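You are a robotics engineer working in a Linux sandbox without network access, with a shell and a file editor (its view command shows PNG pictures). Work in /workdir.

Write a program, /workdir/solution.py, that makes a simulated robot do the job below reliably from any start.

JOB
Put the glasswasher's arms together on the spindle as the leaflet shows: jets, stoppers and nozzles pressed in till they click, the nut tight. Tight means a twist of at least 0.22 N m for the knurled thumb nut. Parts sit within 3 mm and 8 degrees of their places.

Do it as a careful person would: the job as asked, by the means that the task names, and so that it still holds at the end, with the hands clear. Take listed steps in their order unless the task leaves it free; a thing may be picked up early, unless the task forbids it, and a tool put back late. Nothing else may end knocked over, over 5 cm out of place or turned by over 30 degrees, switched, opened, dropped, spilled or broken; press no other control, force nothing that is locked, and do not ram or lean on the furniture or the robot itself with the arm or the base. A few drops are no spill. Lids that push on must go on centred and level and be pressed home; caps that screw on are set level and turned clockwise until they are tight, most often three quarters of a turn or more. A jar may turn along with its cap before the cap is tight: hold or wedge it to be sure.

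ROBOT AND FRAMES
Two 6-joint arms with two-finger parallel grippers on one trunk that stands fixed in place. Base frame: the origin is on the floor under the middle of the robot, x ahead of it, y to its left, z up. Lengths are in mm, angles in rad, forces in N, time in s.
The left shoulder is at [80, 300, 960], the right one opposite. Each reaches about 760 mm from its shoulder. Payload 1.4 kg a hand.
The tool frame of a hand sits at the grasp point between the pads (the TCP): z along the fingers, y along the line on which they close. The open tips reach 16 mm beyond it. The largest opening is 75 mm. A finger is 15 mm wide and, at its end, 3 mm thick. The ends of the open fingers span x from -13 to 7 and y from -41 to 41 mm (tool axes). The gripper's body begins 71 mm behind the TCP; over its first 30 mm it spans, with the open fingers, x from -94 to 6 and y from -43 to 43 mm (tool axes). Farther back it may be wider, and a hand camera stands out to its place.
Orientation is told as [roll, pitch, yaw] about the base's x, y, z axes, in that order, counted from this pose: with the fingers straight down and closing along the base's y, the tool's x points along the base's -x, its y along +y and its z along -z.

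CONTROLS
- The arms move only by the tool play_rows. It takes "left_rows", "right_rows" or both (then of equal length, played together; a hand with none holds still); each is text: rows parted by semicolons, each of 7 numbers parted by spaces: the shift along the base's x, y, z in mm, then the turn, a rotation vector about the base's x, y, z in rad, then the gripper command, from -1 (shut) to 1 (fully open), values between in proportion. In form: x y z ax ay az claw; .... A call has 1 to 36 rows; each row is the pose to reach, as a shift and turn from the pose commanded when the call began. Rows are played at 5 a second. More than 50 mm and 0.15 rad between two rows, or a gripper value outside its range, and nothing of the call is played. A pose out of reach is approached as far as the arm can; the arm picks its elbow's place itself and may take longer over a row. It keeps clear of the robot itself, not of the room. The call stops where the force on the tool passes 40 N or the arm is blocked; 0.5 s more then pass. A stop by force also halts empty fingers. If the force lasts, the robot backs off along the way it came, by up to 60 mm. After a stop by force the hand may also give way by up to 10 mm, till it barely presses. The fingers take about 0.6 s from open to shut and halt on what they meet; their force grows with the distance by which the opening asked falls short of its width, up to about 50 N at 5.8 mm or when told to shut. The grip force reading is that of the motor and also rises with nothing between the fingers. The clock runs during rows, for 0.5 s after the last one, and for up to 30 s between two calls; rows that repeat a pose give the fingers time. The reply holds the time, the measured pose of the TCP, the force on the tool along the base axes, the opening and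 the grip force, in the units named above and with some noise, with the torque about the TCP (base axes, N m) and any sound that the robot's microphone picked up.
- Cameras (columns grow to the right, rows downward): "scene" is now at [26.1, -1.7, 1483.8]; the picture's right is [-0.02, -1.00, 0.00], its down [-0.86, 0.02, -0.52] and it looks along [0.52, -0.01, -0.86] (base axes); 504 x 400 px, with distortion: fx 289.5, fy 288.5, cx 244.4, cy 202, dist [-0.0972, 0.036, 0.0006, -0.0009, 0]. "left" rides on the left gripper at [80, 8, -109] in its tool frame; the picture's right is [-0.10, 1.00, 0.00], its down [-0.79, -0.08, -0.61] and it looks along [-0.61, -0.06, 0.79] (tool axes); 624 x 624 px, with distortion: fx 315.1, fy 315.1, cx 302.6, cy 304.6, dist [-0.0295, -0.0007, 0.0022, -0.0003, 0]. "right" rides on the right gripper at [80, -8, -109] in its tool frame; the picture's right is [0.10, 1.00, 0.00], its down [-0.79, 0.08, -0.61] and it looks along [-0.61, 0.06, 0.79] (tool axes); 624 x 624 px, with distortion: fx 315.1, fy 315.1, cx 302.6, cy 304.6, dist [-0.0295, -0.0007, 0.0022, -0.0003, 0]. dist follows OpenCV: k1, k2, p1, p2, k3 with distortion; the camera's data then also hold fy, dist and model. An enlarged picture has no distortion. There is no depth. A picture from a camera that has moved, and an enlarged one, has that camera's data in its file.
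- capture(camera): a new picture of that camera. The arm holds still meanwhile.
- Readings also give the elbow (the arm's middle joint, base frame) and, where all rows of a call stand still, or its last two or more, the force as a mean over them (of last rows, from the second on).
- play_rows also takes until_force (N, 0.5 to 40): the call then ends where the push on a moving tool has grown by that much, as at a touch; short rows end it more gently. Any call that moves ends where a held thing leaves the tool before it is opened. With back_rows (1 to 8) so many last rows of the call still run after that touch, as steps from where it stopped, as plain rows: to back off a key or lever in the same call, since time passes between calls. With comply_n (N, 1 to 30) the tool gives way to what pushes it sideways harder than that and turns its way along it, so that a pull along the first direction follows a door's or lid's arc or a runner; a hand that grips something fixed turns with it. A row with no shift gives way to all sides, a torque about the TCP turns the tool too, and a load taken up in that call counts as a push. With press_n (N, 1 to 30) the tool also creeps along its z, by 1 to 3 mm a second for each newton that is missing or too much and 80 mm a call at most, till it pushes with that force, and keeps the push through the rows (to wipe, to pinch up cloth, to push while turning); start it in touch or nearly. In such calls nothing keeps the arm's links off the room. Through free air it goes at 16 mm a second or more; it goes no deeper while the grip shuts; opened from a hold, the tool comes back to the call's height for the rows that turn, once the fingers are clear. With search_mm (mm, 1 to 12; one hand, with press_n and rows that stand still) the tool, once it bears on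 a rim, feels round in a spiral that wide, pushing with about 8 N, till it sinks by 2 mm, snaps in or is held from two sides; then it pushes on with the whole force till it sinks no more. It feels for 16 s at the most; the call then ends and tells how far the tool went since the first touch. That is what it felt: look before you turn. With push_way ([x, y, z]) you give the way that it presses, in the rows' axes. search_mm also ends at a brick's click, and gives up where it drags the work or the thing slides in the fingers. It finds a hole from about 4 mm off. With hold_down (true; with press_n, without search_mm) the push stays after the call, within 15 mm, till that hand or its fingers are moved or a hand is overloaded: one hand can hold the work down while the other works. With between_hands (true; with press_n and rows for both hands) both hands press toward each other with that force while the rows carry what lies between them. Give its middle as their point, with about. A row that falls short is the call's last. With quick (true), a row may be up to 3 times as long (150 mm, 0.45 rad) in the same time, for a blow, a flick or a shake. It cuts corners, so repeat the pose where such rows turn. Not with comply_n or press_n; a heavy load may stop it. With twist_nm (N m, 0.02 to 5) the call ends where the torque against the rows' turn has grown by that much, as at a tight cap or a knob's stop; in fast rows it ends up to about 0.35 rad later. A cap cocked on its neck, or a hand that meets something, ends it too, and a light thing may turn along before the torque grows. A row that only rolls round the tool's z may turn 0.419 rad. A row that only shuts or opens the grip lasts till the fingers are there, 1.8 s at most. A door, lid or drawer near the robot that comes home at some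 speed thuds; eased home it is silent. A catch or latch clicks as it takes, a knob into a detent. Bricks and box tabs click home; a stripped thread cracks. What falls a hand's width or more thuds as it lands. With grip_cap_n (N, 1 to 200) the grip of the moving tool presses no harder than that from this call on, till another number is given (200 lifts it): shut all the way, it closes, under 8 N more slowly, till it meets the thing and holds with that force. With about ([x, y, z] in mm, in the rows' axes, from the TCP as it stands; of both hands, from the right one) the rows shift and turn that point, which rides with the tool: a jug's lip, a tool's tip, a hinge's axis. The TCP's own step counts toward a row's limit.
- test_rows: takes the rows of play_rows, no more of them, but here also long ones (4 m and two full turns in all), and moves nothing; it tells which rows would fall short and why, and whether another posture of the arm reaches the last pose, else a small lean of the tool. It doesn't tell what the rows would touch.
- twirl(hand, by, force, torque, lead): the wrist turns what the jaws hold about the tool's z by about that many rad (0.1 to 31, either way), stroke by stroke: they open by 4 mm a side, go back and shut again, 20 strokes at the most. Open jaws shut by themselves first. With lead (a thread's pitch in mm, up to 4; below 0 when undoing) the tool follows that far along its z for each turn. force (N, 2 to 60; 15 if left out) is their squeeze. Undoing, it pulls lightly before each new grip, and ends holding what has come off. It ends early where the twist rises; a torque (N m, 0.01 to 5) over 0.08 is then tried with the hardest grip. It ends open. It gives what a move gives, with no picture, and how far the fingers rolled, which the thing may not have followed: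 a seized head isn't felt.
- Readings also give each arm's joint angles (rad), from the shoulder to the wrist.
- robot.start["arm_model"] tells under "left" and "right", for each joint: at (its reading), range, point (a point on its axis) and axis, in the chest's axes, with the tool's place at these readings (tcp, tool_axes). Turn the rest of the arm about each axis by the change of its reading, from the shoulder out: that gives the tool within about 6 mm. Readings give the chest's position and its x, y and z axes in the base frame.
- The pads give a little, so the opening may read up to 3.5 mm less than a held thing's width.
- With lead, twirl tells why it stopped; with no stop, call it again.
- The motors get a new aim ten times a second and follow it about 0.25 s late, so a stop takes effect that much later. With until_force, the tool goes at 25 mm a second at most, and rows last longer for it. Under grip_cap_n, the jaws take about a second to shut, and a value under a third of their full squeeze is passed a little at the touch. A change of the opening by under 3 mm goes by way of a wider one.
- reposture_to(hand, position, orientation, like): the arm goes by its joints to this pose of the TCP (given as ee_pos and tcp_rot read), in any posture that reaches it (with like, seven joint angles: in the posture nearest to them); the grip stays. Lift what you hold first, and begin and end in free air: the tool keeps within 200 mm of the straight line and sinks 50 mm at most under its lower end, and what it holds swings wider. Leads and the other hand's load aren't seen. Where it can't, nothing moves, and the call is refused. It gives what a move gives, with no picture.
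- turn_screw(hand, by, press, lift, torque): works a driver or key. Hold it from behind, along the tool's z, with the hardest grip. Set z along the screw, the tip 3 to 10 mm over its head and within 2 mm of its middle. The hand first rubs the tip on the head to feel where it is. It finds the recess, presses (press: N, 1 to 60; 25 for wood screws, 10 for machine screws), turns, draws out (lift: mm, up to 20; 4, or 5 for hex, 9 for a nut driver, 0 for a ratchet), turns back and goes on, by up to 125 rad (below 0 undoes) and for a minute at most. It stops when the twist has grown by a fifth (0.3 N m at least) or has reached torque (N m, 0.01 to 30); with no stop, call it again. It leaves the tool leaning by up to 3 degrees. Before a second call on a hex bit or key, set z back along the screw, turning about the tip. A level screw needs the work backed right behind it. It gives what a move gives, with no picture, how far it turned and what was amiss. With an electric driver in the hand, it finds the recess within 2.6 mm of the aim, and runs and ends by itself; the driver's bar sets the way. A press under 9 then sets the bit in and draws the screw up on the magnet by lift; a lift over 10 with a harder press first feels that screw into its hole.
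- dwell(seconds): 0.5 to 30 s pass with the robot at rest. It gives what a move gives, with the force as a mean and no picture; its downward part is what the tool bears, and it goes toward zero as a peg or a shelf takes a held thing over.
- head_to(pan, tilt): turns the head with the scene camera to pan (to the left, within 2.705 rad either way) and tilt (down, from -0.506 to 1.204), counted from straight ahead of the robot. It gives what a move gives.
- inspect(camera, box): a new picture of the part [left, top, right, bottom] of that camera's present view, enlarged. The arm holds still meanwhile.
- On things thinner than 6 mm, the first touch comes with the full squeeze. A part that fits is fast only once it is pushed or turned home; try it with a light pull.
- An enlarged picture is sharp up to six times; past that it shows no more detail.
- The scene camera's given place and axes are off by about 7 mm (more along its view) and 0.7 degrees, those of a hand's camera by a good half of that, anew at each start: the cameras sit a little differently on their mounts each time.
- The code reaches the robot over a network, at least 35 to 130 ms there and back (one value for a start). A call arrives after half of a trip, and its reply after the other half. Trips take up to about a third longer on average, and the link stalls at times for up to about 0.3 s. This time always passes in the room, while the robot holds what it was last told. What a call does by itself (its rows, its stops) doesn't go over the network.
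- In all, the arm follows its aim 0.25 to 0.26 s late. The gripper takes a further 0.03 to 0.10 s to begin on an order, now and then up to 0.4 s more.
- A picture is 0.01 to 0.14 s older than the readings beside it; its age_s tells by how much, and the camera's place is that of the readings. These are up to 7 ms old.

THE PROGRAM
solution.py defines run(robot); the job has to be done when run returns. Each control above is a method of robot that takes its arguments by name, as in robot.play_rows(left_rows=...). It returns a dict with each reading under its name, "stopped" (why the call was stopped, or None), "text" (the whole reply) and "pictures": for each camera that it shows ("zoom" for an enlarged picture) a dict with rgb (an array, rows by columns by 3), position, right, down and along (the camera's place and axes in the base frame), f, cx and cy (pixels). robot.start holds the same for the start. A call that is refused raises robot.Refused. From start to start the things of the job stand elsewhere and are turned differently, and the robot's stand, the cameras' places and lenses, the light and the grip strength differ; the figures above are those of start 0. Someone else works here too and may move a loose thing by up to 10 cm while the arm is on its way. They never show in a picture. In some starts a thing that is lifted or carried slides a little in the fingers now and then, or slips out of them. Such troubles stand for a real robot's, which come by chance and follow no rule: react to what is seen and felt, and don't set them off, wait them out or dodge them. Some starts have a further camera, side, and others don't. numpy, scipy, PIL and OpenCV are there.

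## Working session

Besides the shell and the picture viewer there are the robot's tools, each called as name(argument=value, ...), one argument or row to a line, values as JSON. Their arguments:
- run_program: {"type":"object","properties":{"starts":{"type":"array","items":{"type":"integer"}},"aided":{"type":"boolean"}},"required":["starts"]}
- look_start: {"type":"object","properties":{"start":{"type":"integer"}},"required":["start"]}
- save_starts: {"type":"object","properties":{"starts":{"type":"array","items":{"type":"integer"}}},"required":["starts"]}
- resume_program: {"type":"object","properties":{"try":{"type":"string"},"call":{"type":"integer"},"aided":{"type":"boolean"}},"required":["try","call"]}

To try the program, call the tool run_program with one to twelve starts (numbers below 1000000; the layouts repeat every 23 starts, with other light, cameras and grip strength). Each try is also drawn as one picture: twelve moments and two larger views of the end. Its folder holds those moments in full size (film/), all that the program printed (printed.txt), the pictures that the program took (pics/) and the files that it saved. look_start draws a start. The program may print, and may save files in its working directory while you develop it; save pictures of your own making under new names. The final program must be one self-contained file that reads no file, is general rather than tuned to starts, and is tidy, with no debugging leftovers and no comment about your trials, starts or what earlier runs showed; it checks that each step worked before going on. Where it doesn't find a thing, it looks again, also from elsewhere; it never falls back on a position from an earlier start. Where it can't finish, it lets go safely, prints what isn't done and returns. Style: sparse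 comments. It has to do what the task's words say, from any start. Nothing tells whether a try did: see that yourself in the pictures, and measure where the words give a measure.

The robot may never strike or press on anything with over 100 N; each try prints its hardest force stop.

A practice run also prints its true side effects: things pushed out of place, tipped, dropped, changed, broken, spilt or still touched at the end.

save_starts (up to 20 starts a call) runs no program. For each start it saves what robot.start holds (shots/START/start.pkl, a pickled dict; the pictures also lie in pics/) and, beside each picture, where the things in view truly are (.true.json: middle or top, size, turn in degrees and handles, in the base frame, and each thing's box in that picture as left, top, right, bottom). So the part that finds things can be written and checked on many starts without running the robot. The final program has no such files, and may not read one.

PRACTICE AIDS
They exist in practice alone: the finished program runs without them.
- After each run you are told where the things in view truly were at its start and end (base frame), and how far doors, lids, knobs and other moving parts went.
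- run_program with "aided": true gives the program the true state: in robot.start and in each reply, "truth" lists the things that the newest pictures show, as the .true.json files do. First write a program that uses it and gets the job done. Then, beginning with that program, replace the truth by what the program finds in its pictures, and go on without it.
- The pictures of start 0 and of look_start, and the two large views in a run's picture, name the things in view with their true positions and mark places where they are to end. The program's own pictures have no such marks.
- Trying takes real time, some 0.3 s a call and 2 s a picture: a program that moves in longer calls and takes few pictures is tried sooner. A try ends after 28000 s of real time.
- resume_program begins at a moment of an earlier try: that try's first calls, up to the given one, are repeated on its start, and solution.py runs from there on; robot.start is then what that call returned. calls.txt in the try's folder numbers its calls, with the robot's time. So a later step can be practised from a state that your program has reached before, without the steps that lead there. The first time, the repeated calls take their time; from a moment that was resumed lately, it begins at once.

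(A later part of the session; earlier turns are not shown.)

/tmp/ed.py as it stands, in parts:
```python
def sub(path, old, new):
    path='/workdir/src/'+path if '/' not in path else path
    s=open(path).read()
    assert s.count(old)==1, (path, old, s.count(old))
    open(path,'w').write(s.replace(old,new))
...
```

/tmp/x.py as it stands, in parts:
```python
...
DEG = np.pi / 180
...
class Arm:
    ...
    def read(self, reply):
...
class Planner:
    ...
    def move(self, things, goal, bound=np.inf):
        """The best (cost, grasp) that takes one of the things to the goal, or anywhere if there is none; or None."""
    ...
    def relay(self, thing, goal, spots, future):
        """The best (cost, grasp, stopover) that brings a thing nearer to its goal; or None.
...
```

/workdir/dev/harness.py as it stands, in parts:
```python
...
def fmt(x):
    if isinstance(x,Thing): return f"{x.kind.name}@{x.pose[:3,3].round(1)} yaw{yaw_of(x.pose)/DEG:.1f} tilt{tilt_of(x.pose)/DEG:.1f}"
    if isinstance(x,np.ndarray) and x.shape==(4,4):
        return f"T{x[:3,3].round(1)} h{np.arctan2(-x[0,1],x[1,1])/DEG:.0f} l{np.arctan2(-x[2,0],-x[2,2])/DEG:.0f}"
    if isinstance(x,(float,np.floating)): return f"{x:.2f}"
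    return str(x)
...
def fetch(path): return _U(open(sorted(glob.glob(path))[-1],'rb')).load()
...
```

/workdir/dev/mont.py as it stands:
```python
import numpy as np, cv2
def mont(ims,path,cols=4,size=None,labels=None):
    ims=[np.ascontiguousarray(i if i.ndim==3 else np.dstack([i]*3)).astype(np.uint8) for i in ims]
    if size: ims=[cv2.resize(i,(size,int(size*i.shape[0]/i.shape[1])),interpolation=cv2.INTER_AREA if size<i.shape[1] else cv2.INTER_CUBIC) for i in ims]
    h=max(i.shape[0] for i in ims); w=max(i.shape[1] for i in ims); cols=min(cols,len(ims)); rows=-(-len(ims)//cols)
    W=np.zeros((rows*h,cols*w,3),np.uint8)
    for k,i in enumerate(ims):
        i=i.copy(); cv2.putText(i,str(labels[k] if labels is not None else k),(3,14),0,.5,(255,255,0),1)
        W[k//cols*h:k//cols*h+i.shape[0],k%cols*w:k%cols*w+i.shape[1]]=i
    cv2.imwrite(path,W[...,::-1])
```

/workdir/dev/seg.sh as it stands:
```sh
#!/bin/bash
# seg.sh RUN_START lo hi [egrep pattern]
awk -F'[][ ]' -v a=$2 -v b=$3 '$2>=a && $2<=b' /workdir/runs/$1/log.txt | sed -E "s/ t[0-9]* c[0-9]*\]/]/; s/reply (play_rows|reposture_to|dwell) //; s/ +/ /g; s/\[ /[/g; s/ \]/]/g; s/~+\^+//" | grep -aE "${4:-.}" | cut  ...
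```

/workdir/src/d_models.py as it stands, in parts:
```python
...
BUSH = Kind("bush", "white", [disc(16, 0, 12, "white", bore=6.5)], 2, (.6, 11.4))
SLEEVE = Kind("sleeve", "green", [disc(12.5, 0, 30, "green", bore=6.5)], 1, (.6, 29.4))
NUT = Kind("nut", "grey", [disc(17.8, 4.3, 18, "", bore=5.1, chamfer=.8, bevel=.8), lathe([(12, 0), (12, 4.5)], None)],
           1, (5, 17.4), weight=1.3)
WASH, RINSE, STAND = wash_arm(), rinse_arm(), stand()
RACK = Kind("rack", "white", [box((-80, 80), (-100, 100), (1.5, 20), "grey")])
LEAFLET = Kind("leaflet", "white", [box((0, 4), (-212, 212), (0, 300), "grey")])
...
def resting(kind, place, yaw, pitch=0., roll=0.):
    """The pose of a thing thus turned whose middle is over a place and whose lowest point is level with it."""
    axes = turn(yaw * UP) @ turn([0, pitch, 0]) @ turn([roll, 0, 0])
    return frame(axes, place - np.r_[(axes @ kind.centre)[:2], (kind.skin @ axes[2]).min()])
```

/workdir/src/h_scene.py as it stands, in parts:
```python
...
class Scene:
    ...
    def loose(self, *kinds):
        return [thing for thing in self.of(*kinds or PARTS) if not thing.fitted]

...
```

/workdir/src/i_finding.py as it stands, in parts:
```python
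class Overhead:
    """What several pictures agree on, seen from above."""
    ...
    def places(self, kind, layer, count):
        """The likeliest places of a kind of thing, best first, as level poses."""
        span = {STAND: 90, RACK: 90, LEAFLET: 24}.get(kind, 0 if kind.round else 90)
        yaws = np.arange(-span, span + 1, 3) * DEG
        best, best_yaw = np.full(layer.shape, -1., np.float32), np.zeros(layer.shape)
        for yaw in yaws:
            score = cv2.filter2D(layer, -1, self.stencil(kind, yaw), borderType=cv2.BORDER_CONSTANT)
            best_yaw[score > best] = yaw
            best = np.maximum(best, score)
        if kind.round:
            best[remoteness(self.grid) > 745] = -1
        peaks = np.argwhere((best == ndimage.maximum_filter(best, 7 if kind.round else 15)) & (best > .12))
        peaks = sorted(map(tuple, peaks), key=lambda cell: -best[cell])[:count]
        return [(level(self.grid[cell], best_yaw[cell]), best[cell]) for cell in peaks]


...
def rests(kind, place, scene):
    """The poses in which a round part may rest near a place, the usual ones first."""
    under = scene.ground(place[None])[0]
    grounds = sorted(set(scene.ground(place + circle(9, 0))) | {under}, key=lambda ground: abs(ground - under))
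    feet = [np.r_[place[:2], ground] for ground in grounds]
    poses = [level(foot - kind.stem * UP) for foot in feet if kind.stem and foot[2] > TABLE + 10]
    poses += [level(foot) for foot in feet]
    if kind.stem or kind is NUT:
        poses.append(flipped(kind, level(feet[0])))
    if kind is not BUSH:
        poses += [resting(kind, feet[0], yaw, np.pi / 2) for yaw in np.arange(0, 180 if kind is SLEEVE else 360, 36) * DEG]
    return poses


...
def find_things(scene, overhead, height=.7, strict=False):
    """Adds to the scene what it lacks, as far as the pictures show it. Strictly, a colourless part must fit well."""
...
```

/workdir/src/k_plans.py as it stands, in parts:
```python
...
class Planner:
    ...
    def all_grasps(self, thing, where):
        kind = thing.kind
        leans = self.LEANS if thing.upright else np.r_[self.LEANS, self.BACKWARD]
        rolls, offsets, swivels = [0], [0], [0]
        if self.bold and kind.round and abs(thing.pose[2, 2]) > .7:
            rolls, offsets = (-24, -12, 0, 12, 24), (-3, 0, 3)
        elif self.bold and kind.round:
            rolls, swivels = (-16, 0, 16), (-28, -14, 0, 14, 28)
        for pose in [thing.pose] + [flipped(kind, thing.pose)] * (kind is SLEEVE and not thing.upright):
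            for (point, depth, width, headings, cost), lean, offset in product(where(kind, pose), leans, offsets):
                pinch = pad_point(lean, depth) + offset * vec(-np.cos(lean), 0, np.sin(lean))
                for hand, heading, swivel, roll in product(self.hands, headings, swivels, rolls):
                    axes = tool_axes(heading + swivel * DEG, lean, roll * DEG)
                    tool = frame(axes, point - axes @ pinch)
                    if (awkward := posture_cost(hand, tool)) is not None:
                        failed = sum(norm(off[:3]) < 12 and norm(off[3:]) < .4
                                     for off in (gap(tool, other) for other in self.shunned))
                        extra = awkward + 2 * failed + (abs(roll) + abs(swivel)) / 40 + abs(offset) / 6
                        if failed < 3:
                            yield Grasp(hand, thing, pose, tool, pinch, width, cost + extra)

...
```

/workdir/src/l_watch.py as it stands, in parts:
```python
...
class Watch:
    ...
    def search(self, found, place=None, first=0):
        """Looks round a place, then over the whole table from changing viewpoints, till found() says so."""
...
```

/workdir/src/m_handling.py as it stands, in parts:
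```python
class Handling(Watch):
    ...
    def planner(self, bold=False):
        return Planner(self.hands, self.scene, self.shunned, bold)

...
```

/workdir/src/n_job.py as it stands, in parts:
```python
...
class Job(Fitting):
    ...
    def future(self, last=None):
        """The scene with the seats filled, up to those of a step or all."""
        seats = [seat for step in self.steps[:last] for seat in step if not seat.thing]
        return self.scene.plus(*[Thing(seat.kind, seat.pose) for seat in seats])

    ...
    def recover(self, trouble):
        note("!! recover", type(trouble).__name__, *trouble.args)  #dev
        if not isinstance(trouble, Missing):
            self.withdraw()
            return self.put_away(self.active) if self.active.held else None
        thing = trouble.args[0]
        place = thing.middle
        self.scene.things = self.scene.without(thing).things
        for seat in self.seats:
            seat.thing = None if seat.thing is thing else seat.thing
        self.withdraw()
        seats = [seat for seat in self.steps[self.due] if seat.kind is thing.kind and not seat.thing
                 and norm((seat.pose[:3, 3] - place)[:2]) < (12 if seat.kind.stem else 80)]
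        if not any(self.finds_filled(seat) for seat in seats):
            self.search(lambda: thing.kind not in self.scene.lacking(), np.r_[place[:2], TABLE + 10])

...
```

```bash
cd /workdir; cat src/l_watch.py; cat src/d_models.py; cat dev/harness.py; sed -n 1,60p dev/lib.py
```

```text
# The left hand's viewpoints (x, y, z, heading and lean in degrees); the right hand's mirror them.
VIEWPOINTS = [(300, 330, 990, 0, -5), (290, 510, 980, 25, 0), (390, 580, 960, 50, 10), (450, 560, 960, -30, 20),
              (500, 480, 950, 10, 22), (520, 330, 960, -5, 20), (470, 400, 920, -75, 30), (380, 300, 930, -100, -10),
              (450, 230, 940, 65, 5), (510, 170, 960, -25, 25), (480, 80, 950, -70, 30), (400, 60, 950, 15, 20),
              (310, 110, 970, -20, -5)]


class Watch:
    """Both hands, and what their cameras tell of the table."""

    def __init__(self, robot):
        self.hands = [Hand(robot, side) for side in SIDES]
        self.active, self.scene = self.hands[0], Scene()
        self.spots = None  # points of the table among the things

    @property
    def stand(self):
        return self.scene.of(STAND)[0]

    def park(self, hand):
        if norm(gap(hand.pose, hand.home)[:3]) > 40:
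            hand.travel(self.scene, hand.home)

    def take_turn(self, hand):
        for other in self.hands:
            if other is not hand:
                self.park(other)
        hand.lost |= hand is not self.active  # a stop of the other arm resets this one's command too
        self.active = hand

    def viewpoints(self, shift=(0, 0, 0), swing=0):
        return [(hand, frame(tool_axes(SIDES[hand.side] * (heading + swing) * DEG, lean * DEG),
                             (vec(x, y, z) + shift) * [1, SIDES[hand.side], 1]))
                for hand in self.hands for x, y, z, heading, lean in VIEWPOINTS]

    def viewpoints_near(self, place, count=7):
        def distance(viewpoint):
            camera = viewpoint[0].camera_at(viewpoint[1])
            pixel = camera.project(place)
            seen = camera.local(place)[2] > 50 and camera.shows(pixel, 50)
            return norm(camera.eye - place) + 1e3 * (not seen or sample(covered(camera), pixel[None, None])[0, 0])

        viewpoints = self.viewpoints()
        return [viewpoints[k] for k in sorted(np.argsort([distance(viewpoint) for viewpoint in viewpoints])[:count])]

    def photograph(self, viewpoints):
        pictures = []
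        for hand, pose in viewpoints:
            try:
                self.take_turn(hand)
                hand.travel(self.scene, pose)
            except Trouble:
                continue
            if hand.opening < 70:
                hand.set_opening(75)
            pictures.append(hand.look())
        return pictures

    def calibrate(self, pictures):
        calibration = Calibration({hand.side: hand.chain for hand in self.hands}, pictures)
        calibration.align_pairs()
        calibration.adjust()
        for hand in self.hands:
            own = [picture for picture in pictures if picture.side == hand.side]
            fit_fingers(hand.chain, own)
            white = np.median([gripper_grey(picture) for picture in own], 0)
            for picture in own:
                picture.white, picture.tool = white, picture.tool @ hand.chain.grip
            hand.lens = own[0]

    def survey(self):
        pictures = self.photograph(self.viewpoints())
        self.calibrate(pictures)
        find_things(self.scene, Overhead(pictures), 3.)
        if len(self.scene.things) < 8 and not self.search(lambda: len(self.scene.things) >= 8, first=1):
            raise Trouble("the things are not to be seen")
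        change = levelling(self.scene)
        note("levelling", apply(change, [500, 0, 740]) - [500, 0, 740], turn_of(change[:3, :3]) / DEG)  #dev
        for hand in self.hands:
            hand.chain.rebase(change)
        for picture in pictures:
            picture.pose, picture.tool = change @ picture.pose, change @ picture.tool
        for thing in self.scene.things[1:]:
            thing.pose = change @ thing.pose
            if thing.kind in (STAND, RACK, WASH, RINSE):
                thing.pose = level(np.r_[thing.pose[:2, 3], TABLE], yaw_of(thing.pose))
        for thing in self.scene.things[1:]:
            thing.pose, share = identify(thing.kind, thing.pose, self.scene.without(thing), pictures)
            note("found", thing, share)  #dev
            if thing.kind.round and share < .55:
                self.scene.things.remove(thing)
        find_things(self.scene, Overhead(pictures))
        keep("survey", pictures)  #dev
        note("second find", *[f"{fmt(t)} {t.share:.2f}" for t in self.scene.things[-3:]], len(self.scene.things))  #dev
        if self.scene.lacking():
            self.search(lambda: not self.scene.lacking(), first=1)
        if not self.scene.of(STAND):
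            raise Trouble("the stand is not to be seen")
        outline = np.vstack([apply(thing.pose, thing.kind.solids[0].points) for thing in self.scene.things[1:]])
        planes = ConvexHull(outline[:, :2]).equations
        grid = np.array(list(product(range(300, 640, 15), range(-540, 541, 15), [TABLE])))
        self.spots = grid[(grid[:, :2] @ planes[:, :2].T + planes[:, 2] < 0).all(1)]

    def review(self, pictures, strict):
        """Brings what is known of the loose parts up to date."""
        for thing in self.scene.loose():
            kind, others = thing.kind, self.scene.without(thing)
            views = others.views(pictures, thing.middle, kind.radius * .7)
            if sum(norm(picture.eye - thing.middle) < 480 for picture, _ in views) < 3:
                continue
            unmoved = fit_pose(views, kind.solids, thing.pose, slack(kind, thing.pose, 1.5), (2.5, 1.5), kind.centre)[1]
            pose, share = identify(kind, thing.pose, others, pictures)
            if share < .25 and unmoved < .4:
                note("gone", thing, share)  #dev
                self.scene.things.remove(thing)
            elif share > unmoved + .15:
                note("moved", thing, "to", Thing(thing.kind, pose), unmoved, share)  #dev
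                thing.pose = pose
        known = len(self.scene.things)  #dev
        find_things(self.scene, Overhead(pictures), 1.5, strict)
        note("review", *[f"{fmt(t)} {t.share:.2f}" for t in self.scene.things[known:]], "lacking", [k.name for k in self.scene.lacking()])  #dev
        keep("review", (self, pictures))  #dev

    def search(self, found, place=None, first=0):
        """Looks round a place, then over the whole table from changing viewpoints, till found() says so."""
        rounds = [self.viewpoints(), self.viewpoints((-15, -45, -10), 25), self.viewpoints((-40, 40, 25), -25)][first:]
        for viewpoints in ([] if place is None else [self.viewpoints_near(place)]) + rounds:
            self.review(self.photograph(viewpoints), strict=viewpoints is not rounds[-1])
            if found():
                return True
        return False


@lru_cache(64)
def gripper_at(opening):
    waist = [(6, 0, -10.5), (6, 8.1, -10.5), (-24, 0, -10.5), (-32, 5.5, -10.5)]
    tip = [(6, 0, 16), (6, 2.8, 16.4), (-5.3, 0, 16), (-9, 2.8, 15.5), (-18, 0, 1), *waist]
    blade = [(6, 0, -52), (6, 25, -52), (-50, 0, -52), (-94, 22, -52), (-62, 12, -32), *waist]
    root = [(x, y, z) for x in (-94, 6) for y in (3, 26) for z in (-50, -69)]
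    solids = [Solid((np.array(piece) + [0, opening / 2, 0]) * [1, side, 1], "black")
              for piece in (tip, blade, root) for side in (-1, 1)]
    camera = box((-12, 12), (-20, 20), (-12, 12), None).points @ turn([0, 37.7 * DEG, 0]) + [87, 0, -118.5]
    return solids + [box((-94, 7), (-43, 43), (-61, -88), None), box((-94, -70), (-43, 43), (-88, -110), None),
                     lathe([(30, -88), (30, -185)], None, x=-44), box((-20, 85), (-12, 12), (-116, -129), None),
                     Solid(camera, None)]


def gripper(opening):
    """The gripper's pieces in the tool frame: fingertips, blades, roots, body, and last the camera."""
    return gripper_at(round(opening * 5) / 5)


@lru_cache(1)
def gripper_skin():
    """Points on the shut gripper, the way each moves as it opens, and the berth each is given."""
    pieces = zip(gripper(0), [2.5] * 2 + [7] * 2 + [11] * 7, [-1, 1] * 3 + [0] * 5)
    skins = [(solid.skin(spacing), way) for solid, spacing, way in pieces]
    points = np.vstack([skin for skin, _ in skins])
    ways = np.concatenate([np.full(len(skin), way) for skin, way in skins])
    return points, ways[:, None] * vec(0, .5, 0), np.clip((4 - points[:, 2]) / 15, 0, 4)


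class Kind:
    """A kind of thing. Its frame stands on its foot; a long thing lies along x."""

    def __init__(self, name, colour, solids, count=1, waist=None, stem=0., sockets=(), weight=0.):
        self.name, self.colour, self.solids, self.count, self.weight = name, colour, solids, count, weight
        self.waist, self.stem, self.sockets = waist, stem, sockets  # waist: the heights fit to be gripped
        points = np.vstack([solid.points for solid in solids])
        self.height, self.radius = points[:, 2].max(), norm(points[:, :2]).max()
        self.centre, self.half = (points.max(0) + points.min(0)) / 2, np.ptp(points, axis=0) / 2
        self.round = self.radius < 20

    @cached_property
    def skin(self):
        return np.vstack([solid.skin(4 if self.round else 7) for solid in self.solids])


def plug(name, colour, count, stem, shoulder, profile):
    peg = lathe([(stem - .7, 0), (stem, .7), (stem, shoulder + .4)], colour)
    body = lathe([(profile[0][0] - .6, shoulder), (profile[0][0], shoulder + .6), *profile], colour)
    return Kind(name, colour, [peg, body], count, (shoulder + .6, profile[0][1]), shoulder)


def wash_arm():
    sockets = [(side * x, 26.) for x in (50, 83, 116, 149) for side in (-1, 1)]
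    rings = [disc(11.2, 17.4, z, "grey", x, 6.7, 1.2) if abs(x) > 140 else disc(9.5, 17.4, z, "grey", x, 4.95, 1.2)
             for x, z in sockets]
    return Kind("wash arm", "grey", [bar([(139, 17), (167, 12)], 0, 18, 3, "grey"),
                                     disc(22, 0, 22, "grey", bore=6.6), *rings],
                waist=(1, 17), sockets=sockets, weight=1.2)


def rinse_arm():
    sockets = [(side * x, 23.) for x in (60.5, 116) for side in (-1, 1)]
    rings = [disc(7, 15.4, z, "", x, 4) for x, z in sockets]
    return Kind("rinse arm", "grey", [bar([(135, 6.7)], 2, 16, 1, ""), disc(17, 0, 18, "", bore=6.7), *rings],
                waist=(3, 15), sockets=sockets, weight=1.8)


def stand():
    solids = [bar([(30, 150)], 0, 5, 1.5, "grey"), bar([(115, 30)], 0, 5, 1.5, "grey"), disc(22, 4, 19.5, ""),
              lathe([(6, 19), (6, 110.5)], ""), lathe([(4.95, 110), (4.95, 128), (3.8, 130)], "")]
    for order, at, half, seat in (([1, 0, 2], 133, 22.7, 30.5), ([0, 1, 2], 88, 12.75, 85.8)):
        horn = [(half, seat), (half - 4.8, seat), (half - 4.8, seat + 5.5), (half - 1.5, seat + 11), (half, seat + 11)]
        block = [(y, z) for y in (-half, half) for z in (5, seat)]
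        for outline in (block, horn, [(-y, z) for y, z in horn]):
            solids += [Solid(np.array([(side * at + x, y, z) for x in (-4.8, 4.8) for y, z in outline])[:, order], "black")
                       for side in (-1, 1)]
    bolts = [lathe([(5, 4), (5, 8)], None, x, y) for x, y in ((55, 0), (-55, 0), (0, 70), (0, -70))]
    return Kind("stand", "grey", solids + bolts)


BLUE = plug("blue jet", "blue", 4, 4.7, 6.6, [(8, 17), (5, 21.1)])
YELLOW = plug("yellow jet", "yellow", 2, 4.7, 6.6, [(8, 17), (5, 21.1)])
NOZZLE = plug("nozzle", "red", 4, 3.65, 6, [(7, 16.2), (3.6, 21)])
STOPPER = plug("stopper", "black", 2, 6.45, 7, [(10.45, 17.2), (9, 18.8)])
BUSH = Kind("bush", "white", [disc(16, 0, 12, "white", bore=6.5)], 2, (.6, 11.4))
SLEEVE = Kind("sleeve", "green", [disc(12.5, 0, 30, "green", bore=6.5)], 1, (.6, 29.4))
NUT = Kind("nut", "grey", [disc(17.8, 4.3, 18, "", bore=5.1, chamfer=.8, bevel=.8), lathe([(12, 0), (12, 4.5)], None)],
           1, (5, 17.4), weight=1.3)
WASH, RINSE, STAND = wash_arm(), rinse_arm(), stand()
RACK = Kind("rack", "white", [box((-80, 80), (-100, 100), (1.5, 20), "grey")])
LEAFLET = Kind("leaflet", "white", [box((0, 4), (-212, 212), (0, 300), "grey")])
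LEAFLET_LEAN = frame(turn([0, 30 * DEG, 0]))
PLATFORM = Kind("platform", None, [box((-300, 175), (-440, 440), (0, 865), None)])
SPINDLE_TOP = 130.
COLOURLESS = ("grey", "white", "black")
FIXTURES = [STAND, RACK, LEAFLET]
PARTS = [WASH, RINSE, BLUE, YELLOW, NOZZLE, SLEEVE, BUSH, NUT, STOPPER]


def flipped(kind, pose):
    return pose @ frame(turn([np.pi, 0, 0]), kind.height * UP)


def resting(kind, place, yaw, pitch=0., roll=0.):
    """The pose of a thing thus turned whose middle is over a place and whose lowest point is level with it."""
    axes = turn(yaw * UP) @ turn([0, pitch, 0]) @ turn([roll, 0, 0])
    return frame(axes, place - np.r_[(axes @ kind.centre)[:2], (kind.skin @ axes[2]).min()])
# dev harness: logging, call counting, checkpoints
import hashlib,io,traceback
class Abort(BaseException): pass
LIMIT=[1e18]; TROUBLES=[99]
LAGS=[]; LOG=[None]; SPY=[None]; COUNT=[0]
def fmt(x):
    if isinstance(x,Thing): return f"{x.kind.name}@{x.pose[:3,3].round(1)} yaw{yaw_of(x.pose)/DEG:.1f} tilt{tilt_of(x.pose)/DEG:.1f}"
    if isinstance(x,np.ndarray) and x.shape==(4,4):
        return f"T{x[:3,3].round(1)} h{np.arctan2(-x[0,1],x[1,1])/DEG:.0f} l{np.arctan2(-x[2,0],-x[2,2])/DEG:.0f}"
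    if isinstance(x,(float,np.floating)): return f"{x:.2f}"
    return str(x)
def note(*a):
    line=f"[{SPY[0].n if SPY[0] else 0} t{getattr(SPY[0],'t',0):.0f} c{time.process_time():.0f}] "+" ".join(map(fmt,a))
    if LOG[0]: print(line,file=LOG[0],flush=True)
    else: print(line)
    if a and isinstance(a[0],str) and a[0]=='!! trouble':
        TROUBLES[0]-=1
        if TROUBLES[0]==-1: raise Abort('troubles')
class Spy:
    def __init__(s,robot,n=0): s.truth=None; s.t=0; s.r=robot; s.n=n; s.start=robot.start; s.Refused=robot.Refused; s.last=None
    def __getattr__(s,name):
        f=getattr(s.r,name)
        def g(**k):
            try: out=f(**k)
            except s.Refused as e:
                note('REFUSED',name,e); raise
            s.n+=1
            s.t=out.get('t',getattr(s,'t',0))
            if time.time()>LIMIT[0]: LIMIT[0]=1e18; raise Abort('wall time')
            if 'truth' in out: s.truth=out['truth']
            if name not in('capture','inspect'):
                odd={k:v for k,v in out.items() if not k.startswith(('left_','right_','chest','head')) and k not in('t','text','pictures','truth') and v and 'joints allow' not in k and k!='stops so far'}
                if odd: note('  reply',name,odd)
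                s.last=out
            return out
        return g
def _names(): return {id(v):k for k,v in globals().items() if isinstance(v,(type,Kind)) and (isinstance(v,Kind) or v.__module__ in('builtins',globals().get('__name__')) and k[0].isupper())}
class _P(pickle.Pickler):
    def persistent_id(s,o):
        if isinstance(o,Spy): return ('robot',)
        if SPY[0] and o is SPY[0].Refused: return ('refused',)
        if id(o) in s.names: return ('name',s.names[id(o)])
        if isinstance(o,np.ndarray) and o.dtype==np.uint8 and o.size>1e5:
            f=os.path.abspath('arr/'+hashlib.md5(o.tobytes()).hexdigest()+'.png'); os.makedirs('arr',exist_ok=True)
            if not os.path.exists(f): cv2.imwrite(f,o,[cv2.IMWRITE_PNG_COMPRESSION,1])
            return ('arr',f)
class _U(pickle.Unpickler):
    def persistent_load(s,p):
        if p[0]=='refused': return SPY[0].Refused if SPY[0] else Abort
        return SPY[0] if p[0]=='robot' else globals()[p[1]] if p[0]=='name' else cv2.imread(p[1])
def keep(tag,obj):
    if not LOG[0]: return
    os.makedirs('keep',exist_ok=True); p=_P(open(f'keep/{SPY[0].n:04d}_{tag}.pkl','wb')); p.names=_names(); p.dump(obj)
def fetch(path): return _U(open(sorted(glob.glob(path))[-1],'rb')).load()
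def show(tag,picture,*things,text=''):
    if not LOG[0]: return
    im=gam(picture.rgb,.7).copy(); os.makedirs('dbg',exist_ok=True)
    with open('dbg/meta.pkl','ab') as f: pickle.dump((SPY[0].n,tag,{k:v for k,v in picture.__dict__.items() if k not in('rgb','blocked')},[(next((k.name for k in FIXTURES+PARTS if k.solids is s),None),p) for s,p in things]),f)
    for k,(solids,pose) in enumerate(things): draw(im,picture,solids,pose,[(gripper(picture.opening)[:-2],picture.tool)],[(0,255,0),(255,0,255),(0,255,255)][k%3],spacing=7)
    im=flip(im); cv2.putText(im,f'{SPY[0].n} {tag} {text}',(4,18),0,.6,(255,255,0),2)
    os.makedirs('dbg',exist_ok=True); COUNT[0]+=1; cv2.imwrite(f'dbg/{SPY[0].n:04d}_{COUNT[0]%100:02d}_{tag}.jpg',im[...,::-1])
def begin(robot,checkpoint=None):
    LOG[0]=open('log.txt','w'); n=int(os.path.basename(sorted(glob.glob(checkpoint))[-1])[:4]) if checkpoint else 0
    SPY[0]=Spy(robot,n)
    return fetch(checkpoint) if checkpoint else SPY[0]
NAMES={'blue jet':'blue wash jet','yellow jet':'yellow wash jet','nozzle':'red rinse nozzle','stopper':'end stopper','bush':'bearing bush','sleeve':'spacer sleeve','nut':'knurled thumb nut','wash arm':'plastic wash arm','rinse arm':'steel rinse arm'}
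def truth(job,hand,seat,shift=None):
    T=[t for t in getattr(SPY[0],'truth',None) or [] if t['name']==NAMES[seat.kind.name]]
    if not T: return
    mine=apply(hand.pose@hand.hold,seat.kind.centre) if hand.held else apply(seat.pose,seat.kind.centre)
    t=min(T,key=lambda t:norm(mine-t['centre'])); st=[t['centre'] for t in SPY[0].truth if 'stand' in t['name'] or 'spindle' in t['name']]
    note('  truth',seat.kind.name,hand.side,t['centre'],t['tilt'],t['yaw'],'believed',None if shift is None else mine-apply(seat.pose,seat.kind.centre)-shift,'seat',seat.pose[:3,3],'tool',hand.pose,'stand',st[:1])
def upgrade(w):
    for h in w.hands:
        d=h.__dict__
        if 'q' in d: d['motors']=d.pop('q'); d['play']=d.pop('way'); d['heard']=''
        d.setdefault('bend',0.); d.setdefault('weight',0.); d.setdefault('spot',np.zeros(3))
    return w

def dev_run(robot,checkpoint=None,minutes=60,troubles=8,before=None):
    LIMIT[0]=time.time()+60*minutes; TROUBLES[0]=troubles; t0=time.time()
    job=begin(robot,checkpoint)
    if not checkpoint: job=Job(job)
    try:
        if before: job=before(job)
        try: job.assemble()
        except (Hopeless,Trouble) as e: note('STOP',repr(e))
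        keep('end',job); job.stand_back()
    except Abort as e: note('STOP abort',e)
    except Exception: note('STOP crash',traceback.format_exc())
    import resource
    pickle.dump(LAGS,open('lags.pkl','wb'))
    left=[seat.kind.name for step in job.steps for seat in step if not seat.done] if isinstance(job,Job) else '?'
    note('END left',len(left),left[:1],'wall',(time.time()-t0)/60,'MB',resource.getrusage(0).ru_maxrss//1024)
import glob,pickle,sys,os,time
sys.path.insert(0,'/workdir/dev')
for _f in sorted(glob.glob('/workdir/src/*.py')): exec(compile(open(_f).read(),_f,'exec'))
from mont import mont
np.set_printoptions(precision=2,suppress=True,linewidth=200)
def load_old(path):
    L=pickle.load(open(path+'/log.pkl','rb')); am=L[0]['read']['arm_model']
    chains={h:Chain(am[h],vec(0,0,960)) for h in SIDES}; P=[]; qp={h:np.array(am[h]['at'])[JOINTS] for h in SIDES}; pl={h:np.zeros(6) for h in SIDES}
    for l in L:
        h=l['hand']; q=np.array(l['read'][h+'_joint angles'])[JOINTS]
        pl[h]=np.clip(pl[h]+(q-qp[h])/.004,-1,1); qp[h]=q
        p=Picture(l['pic'],h,q,pl[h],l['read'][h+'_opening']); p.tag=l['tag']; chains[h].place(p); P.append(p)
    truth=list({(t['name'],tuple(t['centre'])):t for l in L for t in l['read'].get('truth',[])}.values())
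    return chains,P,truth
def revive(ds):
    out=[]
    for d in ds:
        p=Picture.__new__(Picture); p.__dict__.update(d); out.append(p)
    return out
def loadP(path): return revive(pickle.load(open(path,'rb')))
def flip(im): return np.ascontiguousarray(im[::-1,::-1])
def draw(im,p,solids,pose,hidden=(),col=(0,255,0),k=1,spacing=3):
    pts,_,_=outline(p,solids,pose,hidden,spacing)
    for u in p.project(apply(pose,pts)): cv2.circle(im,tuple(((u+.5)*k*16-8).round().astype(int)),10,col,-1,cv2.LINE_AA,4)
    return im
def gam(im,g=.6): return (255*(im/255.)**g).astype(np.uint8)
def load_run(path):
    S=pickle.load(open(path+'/S.pkl','rb')); am=S['start']['arm_model']
    chains={h:Chain(am[h],np.array(S['start']['chest position'])) for h in SIDES}
    P=loadP(path+'/P.pkl')
    truth=list({(t['name'],tuple(np.round(t['centre']))):t for t in S['truth']}.values())
    return chains,P,truth
exec(compile(open('/workdir/dev/harness.py').read(),'/workdir/dev/harness.py','exec'))
def from_json(job,path,opening):
    import json
    d=json.load(open(path+'.json')); d['rgb']=cv2.imread(path+'.png')[...,::-1].copy()
    return d
def metas(run):
    import json
    J=[(f[:-5],json.load(open(f))) for f in sorted(glob.glob(run+'/pics/*zoom.json'))]; out=[]; f=open(run+'/dbg/meta.pkl','rb')
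    while True:
        try: n,tag,d,th=pickle.load(f)
        except EOFError: return out
        p=revive([d])[0]; p.path=min(J,key=lambda j:norm(p.read[:3,3]-j[1]['position'])+abs(p.f-j[1]['f'])+99*norm(p.read[:3,2]-j[1]['along']))[0]+'.png'; out.append((n,tag,p,th))
def load(p): p.rgb=cv2.imread(p.path)[...,::-1].copy(); return p
```

```bash
cd /workdir; cat dev/ed.py; python3 - <<'E'
import re,glob,collections,numpy as np
D=collections.defaultdict(list)
for f in glob.glob('runs/04[2345]_start*/log.txt'):
    for l in open(f):
        m=re.search(r'\] measure (bush|sleeve|nut|wash arm|rinse arm)@\[\s*([-\d.]+)\s+([-\d.]+)\s+([-\d.]+)\s*\] yaw\S+ tilt\S+ ([\d.]+) .* (True|False) (\d+)$',l)
        if m:
            k=m.group(1); z=float(m.group(4))
            if k=='bush' and (abs(z-759.5)<2.5 or z>800) or k=='sleeve' and z>785 or k=='nut' and z>840 or k=='wash arm' and z>765 or k=='rinse arm' and z>810:
                D[k].append((float(m.group(5)),f[5:-8],l.split(']')[0][1:],int(m.group(7))))
for k,v in D.items():
    v.sort(); print(k,len(v),v[:9])
E
```

```text
def sub(path, old, new):
    path='/workdir/src/'+path if '/' not in path else path
    s=open(path).read()
    assert s.count(old)==1, (path, old, s.count(old))
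    open(path,'w').write(s.replace(old,new))
def cut(path, start, end, new):
    path='/workdir/src/'+path if '/' not in path else path
    s=open(path).read()
    assert s.count(start)==1, (path,start,s.count(start))
    a=s.index(start); b=s.index(end,a+1) if end else len(s)
    open(path,'w').write(s[:a]+new+s[b:])
bush 62 [(0.31, '045_start228', '625 t1273 c310', 242), (0.33, '045_start228', '631 t1286 c311', 376), (0.33, '045_start228', '75 t159 c33', 448), (0.35, '045_start220', '495 t952 c110', 279), (0.38, '045_start220', '496 t952 c110', 227), (0.38, '045_start228', '642 t1299 c313', 369), (0.39, '045_start228', '633 t1288 c311', 376), (0.39, '045_start228', '76 t159 c34', 387), (0.4, '045_start228', '643 t1299 c314', 282)]
wash arm 36 [(0.52, '044_start74', '124 t279 c55', 575), (0.52, '045_start208', '160 t345 c65', 502), (0.53, '045_start212', '132 t290 c59', 576), (0.56, '044_start83', '166 t365 c61', 586), (0.57, '044_start82', '134 t291 c40', 594), (0.57, '045_start218', '177 t378 c58', 602), (0.57, '045_start220', '125 t274 c50', 603), (0.57, '045_start228', '119 t252 c46', 566), (0.58, '044_start85', '172 t398 c77', 652)]
sleeve 30 [(0.17, '045_start212', '529 t1105 c251', 246), (0.22, '045_start220', '359 t682 c76', 302), (0.24, '045_start220', '366 t694 c77', 266), (0.26, '045_start212', '525 t1099 c251', 409), (0.26, '045_start220', '363 t689 c76', 275), (0.29, '045_start212', '536 t1121 c252', 460), (0.77, '044_start84', '485 t982 c147', 435), (0.81, '045_start212', '729 t1553 c351', 384), (0.82, '044_start87', '476 t954 c102', 444)]
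rinse arm 34 [(0.31, '045_start213', '405 t778 c88', 412), (0.32, '045_start228', '515 t1016 c119', 390), (0.35, '045_start228', '594 t1216 c303', 385), (0.36, '045_start213', '412 t789 c89', 353), (0.37, '045_start213', '409 t784 c89', 387), (0.37, '045_start228', '526 t1038 c121', 398), (0.38, '045_start228', '519 t1022 c120', 375), (0.38, '045_start228', '566 t1153 c288', 398), (0.39, '045_start228', '575 t1170 c290', 396)]
nut 335 [(0.7, '044_start84', '648 t1376 c167', 418), (0.7, '044_start84', '686 t1457 c170', 418), (0.7, '045_start218', '857 t1823 c175', 412), (0.71, '044_start84', '600 t1234 c163', 419), (0.71, '044_start84', '636 t1340 c166', 418), (0.72, '044_start84', '618 t1287 c164', 417), (0.72, '044_start84', '624 t1305 c165', 419), (0.72, '044_start84', '654 t1394 c168', 418), (0.72, '044_start84', '670 t1425 c169', 417)]
```

```bash
cd /workdir; rm -rf old/src_045; cp -r src old/src_045; python3 - <<'E'
exec(open('/workdir/dev/ed.py').read())
sub('m_handling.py','''        if kind.round:
            there = share > .55 or''','''        if thing.fitted and not kind.stem:  # the spindle and what is on it look much like the next part
            there = share > {WASH: .43, RINSE: .48}.get(kind, .6)
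        elif kind.round:
            there = share > .55 or''')
sub('n_job.py','''(12 if seat.kind.stem else 80)]''','''(80 if seat.kind is NUT else 14)]''')
sub('i_finding.py','''    if kind is not BUSH:
        poses += [resting(kind, feet[0], yaw, np.pi / 2) for yaw in np.arange(0, 180 if kind is SLEEVE else 360, 36) * DEG]
    return poses
''','''    return poses + [resting(kind, feet[0], yaw * DEG, np.pi / 2) for yaw in range(0, 180 if kind in RINGS else 360, 36)]
''')
sub('i_finding.py','''    if kind.stem or kind is NUT:
        poses.append(flipped''','''    if kind not in RINGS:
        poses.append(flipped''')
sub('d_models.py','''FIXTURES = [STAND, RACK, LEAFLET]
''','''FIXTURES = [STAND, RACK, LEAFLET]
RINGS = [BUSH, SLEEVE]  # the same either way up
''')
sub('k_plans.py','''(kind is SLEEVE and not thing.upright)''','''(kind in RINGS and not thing.upright)''')
E
grep -n "SLEEVE\|BUSH" src/*.py; cat src/h_scene.py; ls runs/045_start215/keep | tail -20; grep -n "review\|recover\|trouble\|STOP" runs/045_start215/log.txt | tail -20 | cut -c1-220
```

```text
src/d_models.py:87:BUSH = Kind("bush", "white", [disc(16, 0, 12, "white", bore=6.5)], 2, (.6, 11.4))
src/d_models.py:88:SLEEVE = Kind("sleeve", "green", [disc(12.5, 0, 30, "green", bore=6.5)], 1, (.6, 29.4))
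src/d_models.py:99:RINGS = [BUSH, SLEEVE]  # the same either way up
src/d_models.py:100:PARTS = [WASH, RINSE, BLUE, YELLOW, NOZZLE, SLEEVE, BUSH, NUT, STOPPER]
src/i_finding.py:172:            least = {NUT: .62, BUSH: .6, STOPPER: .52}.get(kind, max(least, .5 * aloft))
src/i_finding.py:203:        add(kind, overhead.layer(low + (17 if kind is NUT else 11), kind.colour, hiding(kind in (NUT, BUSH))))
src/n_job.py:27:    return [stacked(BUSH, 19.5), wash, plugs(BLUE, wash, 0) + plugs(YELLOW, wash, 4), plugs(STOPPER, wash, 6),
src/n_job.py:28:            stacked(SLEEVE, 53.5), rinse, stacked(BUSH, 101.5), stacked(NUT, 113.5), plugs(NOZZLE, rinse, 0)]


class Thing:
    def __init__(self, kind, pose):
        self.kind, self.pose = kind, pose
        self.fitted = False

    @property
    def middle(self):
        return apply(self.pose, self.kind.centre)

    @property
    def top(self):
        return np.r_[self.middle[:2], apply(self.pose, self.kind.skin)[:, 2].max()]

    @property
    def upright(self):
        return tilt_of(self.pose) < 25 * DEG

    def distance(self, points, within=30.):
        """Each point's distance from the thing, exact only up to within."""
        local = apply(inverse(self.pose), points)
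        result = np.full(len(points), within)
        near = np.flatnonzero((np.abs(local - self.kind.centre) < self.kind.half + within).all(1))
        if len(near):
            local = local[near]
            low, high = local.min(0) - within, local.max(0) + within
            for solid in self.kind.solids:
                if (solid.low < high).all() and (solid.high > low).all():
                    result[near] = np.minimum(result[near], solid.distance(local))
        return result


class Scene:
    """What is known of the things on the table."""

    def __init__(self, things=None):
        self.things = [Thing(PLATFORM, np.eye(4))] if things is None else things

    def of(self, *kinds):
        return [thing for thing in self.things if thing.kind in kinds]

    def loose(self, *kinds):
        return [thing for thing in self.of(*kinds or PARTS) if not thing.fitted]

    def lacking(self):
        return [kind for kind in FIXTURES + PARTS if len(self.of(kind)) < kind.count]

    def without(self, *things):
        return Scene([thing for thing in self.things if thing not in things])

    def plus(self, *things):
        return Scene(self.things + list(things))

    def ground(self, points):
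        """Height of the table, the stand's plates or the rack at each point, or of a fitted arm that lies below it."""
        height = np.full(points.shape[:-1], TABLE)
        for thing in self.of(STAND, RACK) + [arm for arm in self.of(WASH, RINSE) if arm.fitted]:
            local = apply(inverse(thing.pose), points)
            for solid in thing.kind.solids[:2]:
                over = (np.abs(local[..., :2]) < solid.high[:2]).all(-1)
                if thing.fitted:
                    over &= local[..., 2] > solid.high[2]
                height[over] = np.maximum(height[over], solid.high[2] + (thing.pose[2, 3] if thing.fitted else TABLE))
        return height

    def clearance(self, points, berth=0., within=15., table=True):
        """The least distance of these points from the table and the things, less their berth."""
        gaps = np.minimum(points[:, 2] - TABLE, within) if table else np.full(len(points), within)
        low, high = points.min(0), points.max(0)
        for thing in self.things:
            centre = apply(thing.pose, thing.kind.centre)
            reach = np.abs(thing.pose[:3, :3]) @ thing.kind.half + within
            if (centre - reach < high).all() and (centre + reach > low).all():
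                gaps = np.minimum(gaps, thing.distance(points, within))
        return (gaps - berth).min()

    def views(self, pictures, point, radius, most=6):
        """The nearest pictures that show this place, each with what may stand in the way."""
        views = []
        for picture in sorted(pictures, key=lambda p: norm(p.eye - point)):
            depth = picture.local(point)[2]
            if depth < 40 or not picture.shows(picture.project(point), 8 - max(radius - 25, 0) * picture.f / depth):
                continue
            hiding = [(gripper(picture.opening)[:-2], picture.tool)]
            ray = np.linspace(picture.eye, point, 60)
            hiding += [(thing.kind.solids, thing.pose) for thing in self.things
                       if thing.distance(ray, radius + 6).min() < radius + 5]
            around = point + vec((0, 0, 4), (.6, 0, 0), (-.6, 0, 0), (0, .6, 0), (0, -.6, 0)) * [radius, radius, 1]
            if in_sight(picture, around, hiding).sum() >= 3:
                views.append((picture, hiding))
            if len(views) == most:
                break
        return views
0367_step.pkl
0391_step.pkl
0392_step.pkl
0413_step.pkl
0439_step.pkl
0440_step.pkl
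0462_step.pkl
0463_step.pkl
0491_step.pkl
0492_step.pkl
0507_step.pkl
0525_review.pkl
0584_review.pkl
0642_review.pkl
0686_review.pkl
0686_step.pkl
0753_review.pkl
0811_review.pkl
0855_end.pkl
0855_review.pkl
253:[299 t596 c66] !! trouble Missing(<<run_path>.Thing object at 0x7fdbda6f25d0>) ~~~~~~~~~^^^^^^^^^^^^^^^^^^^^^^^^^^^^^^^^^^^^^^^^^^^^^^^^^^^^^^^^^^^^^^^^^^^^^^
254:[299 t596 c66] !! recover Missing yellow jet@[527.4 141.1 856.7] yaw42.3 tilt0.7
255:[323 t645 c69] review yellow jet@[516.9 137.3 749.3] yaw-23.1 tilt91.0 0.59 lacking []
433:[507 t1001 c104] !! trouble Missing(<<run_path>.Thing object at 0x7fdbda3362b0>) ~~~~~~~~~^^^^^^^^^^^^^^^^^^^^^^^^^^^^^^^^^^^^^^^^^^^^^^^^^^^^^^^^^^^^^^^^^^^^^^
434:[507 t1001 c104] !! recover Missing bush@[538.  352.  842.6] yaw-0.0 tilt1.7
435:[525 t1033 c105] review lacking ['bush']
437:[584 t1137 c111] review lacking ['bush']
439:[642 t1244 c117] review lacking ['bush']
442:[686 t1322 c123] review lacking ['bush']
447:[753 t1440 c129] review lacking ['bush']
449:[811 t1547 c135] review lacking ['bush']
451:[855 t1624 c140] review lacking ['bush']
453:[855 t1624 c140] STOP Hopeless('a part is not to be found')
```

```bash
cd /workdir; cat > /tmp/t1.py <<'E'
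exec(open('/workdir/dev/lib.py').read())
for n in ('0525','0584'):
    job,P=fetch(f'runs/045_start215/keep/{n}_review.pkl')
    k=len(job.scene.things); t=time.time()
    find_things(job.scene,Overhead(P),1.5,True)
    print(n,[(fmt(t),t.middle,t.share) for t in job.scene.things[k:]],time.time()-t)
b=job.scene.loose(BUSH)
if b:
    seat=job.steps[6][0]; t=time.time()
    print(job.planner().move(b,seat.goal),time.time()-t)
    plan=job.planner().relay(b[0],seat.goal,job.spots,job.future()); print(plan and (plan[0],fmt(plan[1].tool),plan[1].width,plan[2].poses[0]),time.time()-t)
E
python3 /tmp/t1.py
```

```text
0525 [('bush@[518.9 359.6 756.1] yaw117.3 tilt89.6', array([519.95, 365.52, 756.16]), np.float64(0.6001043389025683))] 0.6681594848632812
0584 [('bush@[518.7 359.6 756.2] yaw71.2 tilt89.9', array([519.81, 365.55, 756.23]), np.float64(0.6782325247067464))] 1.1772565841674805
None 0.18298673629760742
(np.float64(5.305650328990664), 'T[517.9 354.8 764.8] h80 l52', np.float64(32.0), array([[  1.,   0.,   0., 375.],
       [  0.,   1.,   0., 180.],
       [  0.,   0.,   1., 740.],
       [  0.,   0.,   0.,   1.]])) 14.249352216720581
```

```bash
cd /workdir; grep -h "found bush" runs/04[0-5]_start*/log.txt | awk '{print $NF}' | sort -n | head -12 | tr '\n' ' '; echo; grep -h "measure bush" runs/04[0-4]_start*/log.txt | grep -o "tilt[0-9.]* [0-9.]*" | awk '{print $2}' | sort -n | head -20 | tr '\n' ' '; echo;  W=170 dev/seg.sh 045_start227 180 300 | head -70
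```

```text
0.71 0.75 0.76 0.76 0.76 0.77 0.77 0.77 0.77 0.78 0.78 0.78 
   0.14 0.42 0.44 0.45 0.47 0.56 0.56 0.61 0.62 0.62 0.64 0.64 0.64 0.65 0.66 0.67 0.67 
[185] tumble wash arm@[565. 150. 740.] yaw-30.0 tilt0.0 -> wash arm@[557.3 155. 748.5] yaw-30.0 tilt4.8 0.49
[185] tumble wash arm@[565. 150. 766.] yaw-30.0 tilt180.0 -> wash arm@[559. 152.4 766.3] yaw-30.0 tilt176.5 0.77
[185] tumble wash arm@[571.5 161.3 761.7] yaw-30.0 tilt90.0 -> wash arm@[570.8 163.3 749.2] yaw-30.0 tilt80.9 0.34
[185] tumble wash arm@[558.5 138.7 762.] yaw-30.0 tilt90.0 -> wash arm@[552.5 141.1 764.7] yaw-30.0 tilt101.4 0.35
[185] review wash arm@[559. 152.4 766.3] yaw-30.0 tilt176.5 0.76 lacking []
[185] true places {(559.0, 155.0, 753.0): 180}
[185] relay wash arm@[559. 152.4 766.3] yaw-30.0 tilt176.5 T[369.8 101.1 767.7] h-155 l-0 8.17
[185] grip left wash arm@[559. 152.4 766.3] yaw-30.0 tilt176.5 T[500.3 186.8 771.9] h-30 l-0 open 48.00 lift [0. 0. 40.] False
[188] measure wash arm@[559. 152.4 766.3] yaw-30.0 tilt176.5 0.92 [0.13 0.62 -0.18] [-0.03 -0.04 0.05] True 249
[189] stage 0.55 [1.03 -0.01 1.25]
[190] stage 0.20 [0.89 -0.09 -1.27]
[191] stage 0 [0.25 0.12 -0.76]
[191] at grasp [0.25 0.12 -0.76] [0.1 -0.13 0.08]
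[192] measure wash arm@[559.1 153. 766.1] yaw-30.0 tilt176.5 0.89 [0.22 -0.19 0.17] [-0.03 -0.04 0.01] True 236
[193] closed 33.40 53.10 width 34.00
[195] hold wash arm 0.87 [0.56 0.69 -0.94] [-0.04 0.02 -0.44]
[195] !! trouble Trouble('no way to put it down') return _carry(self,hand,goal)
[195] !! recover Trouble no way to put it down
[197] carry T[499.5 185.9 771.4] h-29 l0 drop 0.00
[199] hold wash arm 0.98 [0.2 0.07 0.04] [0.1 -0.13 0.03]
[200] lower 8.00 [-0.19 -0.21 5.56] [0.06 0.03 0.17] F [0.43 -0.37 -0.19]
[201] lower -1.50 [0.59 -0.41 0.11] [0. -0.18 0.17] F [1.06 -0.11 2.82]
[205] measure wash arm@[559.3 152.9 766.3] yaw-30.0 tilt176.5 0.90 [0.45 0.5 0.26] [-0.01 -0.01 0.23] True 250
[205] relay wash arm@[559.8 153.4 766.6] yaw-29.7 tilt176.5 T[369.8 101.1 767.7] h-155 l-0 10.16
[205] grip left wash arm@[559.8 153.4 766.6] yaw-29.7 tilt176.5 T[501. 187.4 772.] h-30 l-0 open 48.00 lift [0. 0. 40.] False
[208] measure wash arm@[559.8 153.4 766.6] yaw-29.7 tilt176.5 0.91 [0.25 -0.44 -0.07] [-0.02 -0.02 -0.01] True 251
[209] stage 0.55 [-2.25 1.26 -0.78]
[210] stage 0.20 [1.08 -0.23 0.49]
[211] stage 0 [-0.36 0.2 -0.71]
[211] at grasp [-0.36 0.2 -0.71] [-0.06 -0.18 -0.09]
[212] measure wash arm@[560. 152.9 766.5] yaw-29.7 tilt176.5 0.89 [0.52 0.58 0.04] [-0.02 -0.03 0.09] True 236
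[213] closed 33.30 52.80 width 34.00
[215] hold wash arm 0.98 [0.5 0.81 -0.94] [0.07 0.05 -0.25]
[215] carry T[430. 135.1 769.] h-155 l0 drop 0.00
[218] hold wash arm 0.67 [0.8 -1.75 0.48] [0.19 -0.15 0.49]
[219] lower 8.00 [0.1 0.64 5.1] [0.25 0.59 0.23] F [-0.71 -0.56 0.87]
[220] lower -1.50 [0. 0.13 -2.91] [0.16 0.13 0.15] F [-0.05 1.06 0.9]
[221] lower -5.00 [1.48 -0.1 -3.74] [0.1 -0.47 0.12] F [-0.44 0.58 2.01]
[223] !! trouble Trouble('out of reach') 
[223] !! recover Trouble out of reach
[226] relay wash arm@[371.5 100.9 764.5] yaw-154.9 tilt109.8 None None
[226] !! trouble Missing(<<run_path>.Thing object at 0x7f73e63cb000>) 
[226] !! recover Missing wash arm@[371.5 100.9 764.5] yaw-154.9 tilt109.8
[249] moved sleeve@[434.9 52.9 739.8] yaw0.0 tilt0.3 to sleeve@[437. 48.2 739.6] yaw-0.0 tilt0.0 0.27 0.68
[249] tumble wash arm@[395. 67.5 740.] yaw27.0 tilt0.0 -> wash arm@[393.3 65. 747.3] yaw26.7 tilt0.5 0.49
[249] tumble wash arm@[395. 67.5 766.] yaw27.0 tilt180.0 -> wash arm@[393.3 65.1 765.6] yaw26.7 tilt179.5 0.82
[249] tumble wash arm@[389.1 79.1 761.7] yaw27.0 tilt90.0 -> wash arm@[390.3 70.6 762.1] yaw26.8 tilt133.5 0.60
[249] tumble wash arm@[400.9 55.9 762.] yaw27.0 tilt90.0 -> wash arm@[396.8 58.7 749.6] yaw26.7 tilt49.5 0.47
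[249] review wash arm@[393.3 65.1 765.6] yaw26.7 tilt179.5 0.82 lacking []
[249] true places {(559.0, 155.0, 753.0): 180, (559.0, 155.0, 787.0): 179, (560.0, 154.0, 783.0): 177, (560.0, 155.0, 753.0): 180, (559.0, 156.0, 790.0): 180, (377.0, 89.
[249] relay wash arm@[393.3 65.1 765.6] yaw26.7 tilt179.5 T[375. 162.2 767.7] h-180 l-0 6.02
[249] grip right wash arm@[393.3 65.1 765.6] yaw26.7 tilt179.5 T[332.6 34.6 771.2] h27 l-0 open 48.00 lift [0. 0. 40.] False
[255] measure wash arm@[393.3 65.1 765.6] yaw26.7 tilt179.5 0.97 [0.44 1.05 0.32] [0.01 -0.03 0.14] True 250
[256] stage 0.55 [-0.95 0.25 1.29]
[257] stage 0.20 [1.11 1.13 1.71]
[258] stage 0 [-1.29 -1.75 -1.54]
[259] at grasp [-0.31 -0.63 -0.19] [0.1 0.43 -0.18]
[260] measure wash arm@[393.8 66.2 765.9] yaw26.8 tilt179.5 0.95 [0.91 0.49 0.55] [0.04 -0.1 0.03] True 235
[261] closed 33.20 53.20 width 34.00
[263] hold wash arm 0.98 [-0.17 0.12 0.11] [0.01 -0.16 0.02]
[263] !! trouble Trouble('no way to put it down') return _carry(self,hand,goal)
[263] !! recover Trouble no way to put it down
[265] carry T[332.9 35.2 771.1] h27 l-0 drop 0.00
[267] hold wash arm 0.98 [-0.12 -0.18 -0.55] [-0.02 0.02 0.]
[268] lower 8.00 [0.75 0.24 8.95] [0.15 -0.4 -0.02] F [0.38 -0.01 -0.31]
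[269] lower -1.50 [-0.07 -0.13 -0.99] [-0.2 -0.08 0.04] F [0.15 -0.79 2.93]
[273] measure wash arm@[394.7 66.7 766.5] yaw26.9 tilt179.5 0.98 [-0.24 -0.46 -0.14] [-0.01 -0.01 -0.07] True 248
[273] relay wash arm@[394.4 66.2 766.3] yaw26.8 tilt179.6 T[375. 162.2 767.7] h-180 l-0 8.02
[273] grip right wash arm@[394.4 66.2 766.3] yaw26.8 tilt179.6 T[333.7 35.6 771.8] h27 l-0 open 48.00 lift [0. 0. 40.] False
[276] measure wash arm@[394.4 66.2 766.3] yaw26.8 tilt179.6 0.97 [0.29 -0.05 0.13] [-0. 0. 0.04] True 252
```

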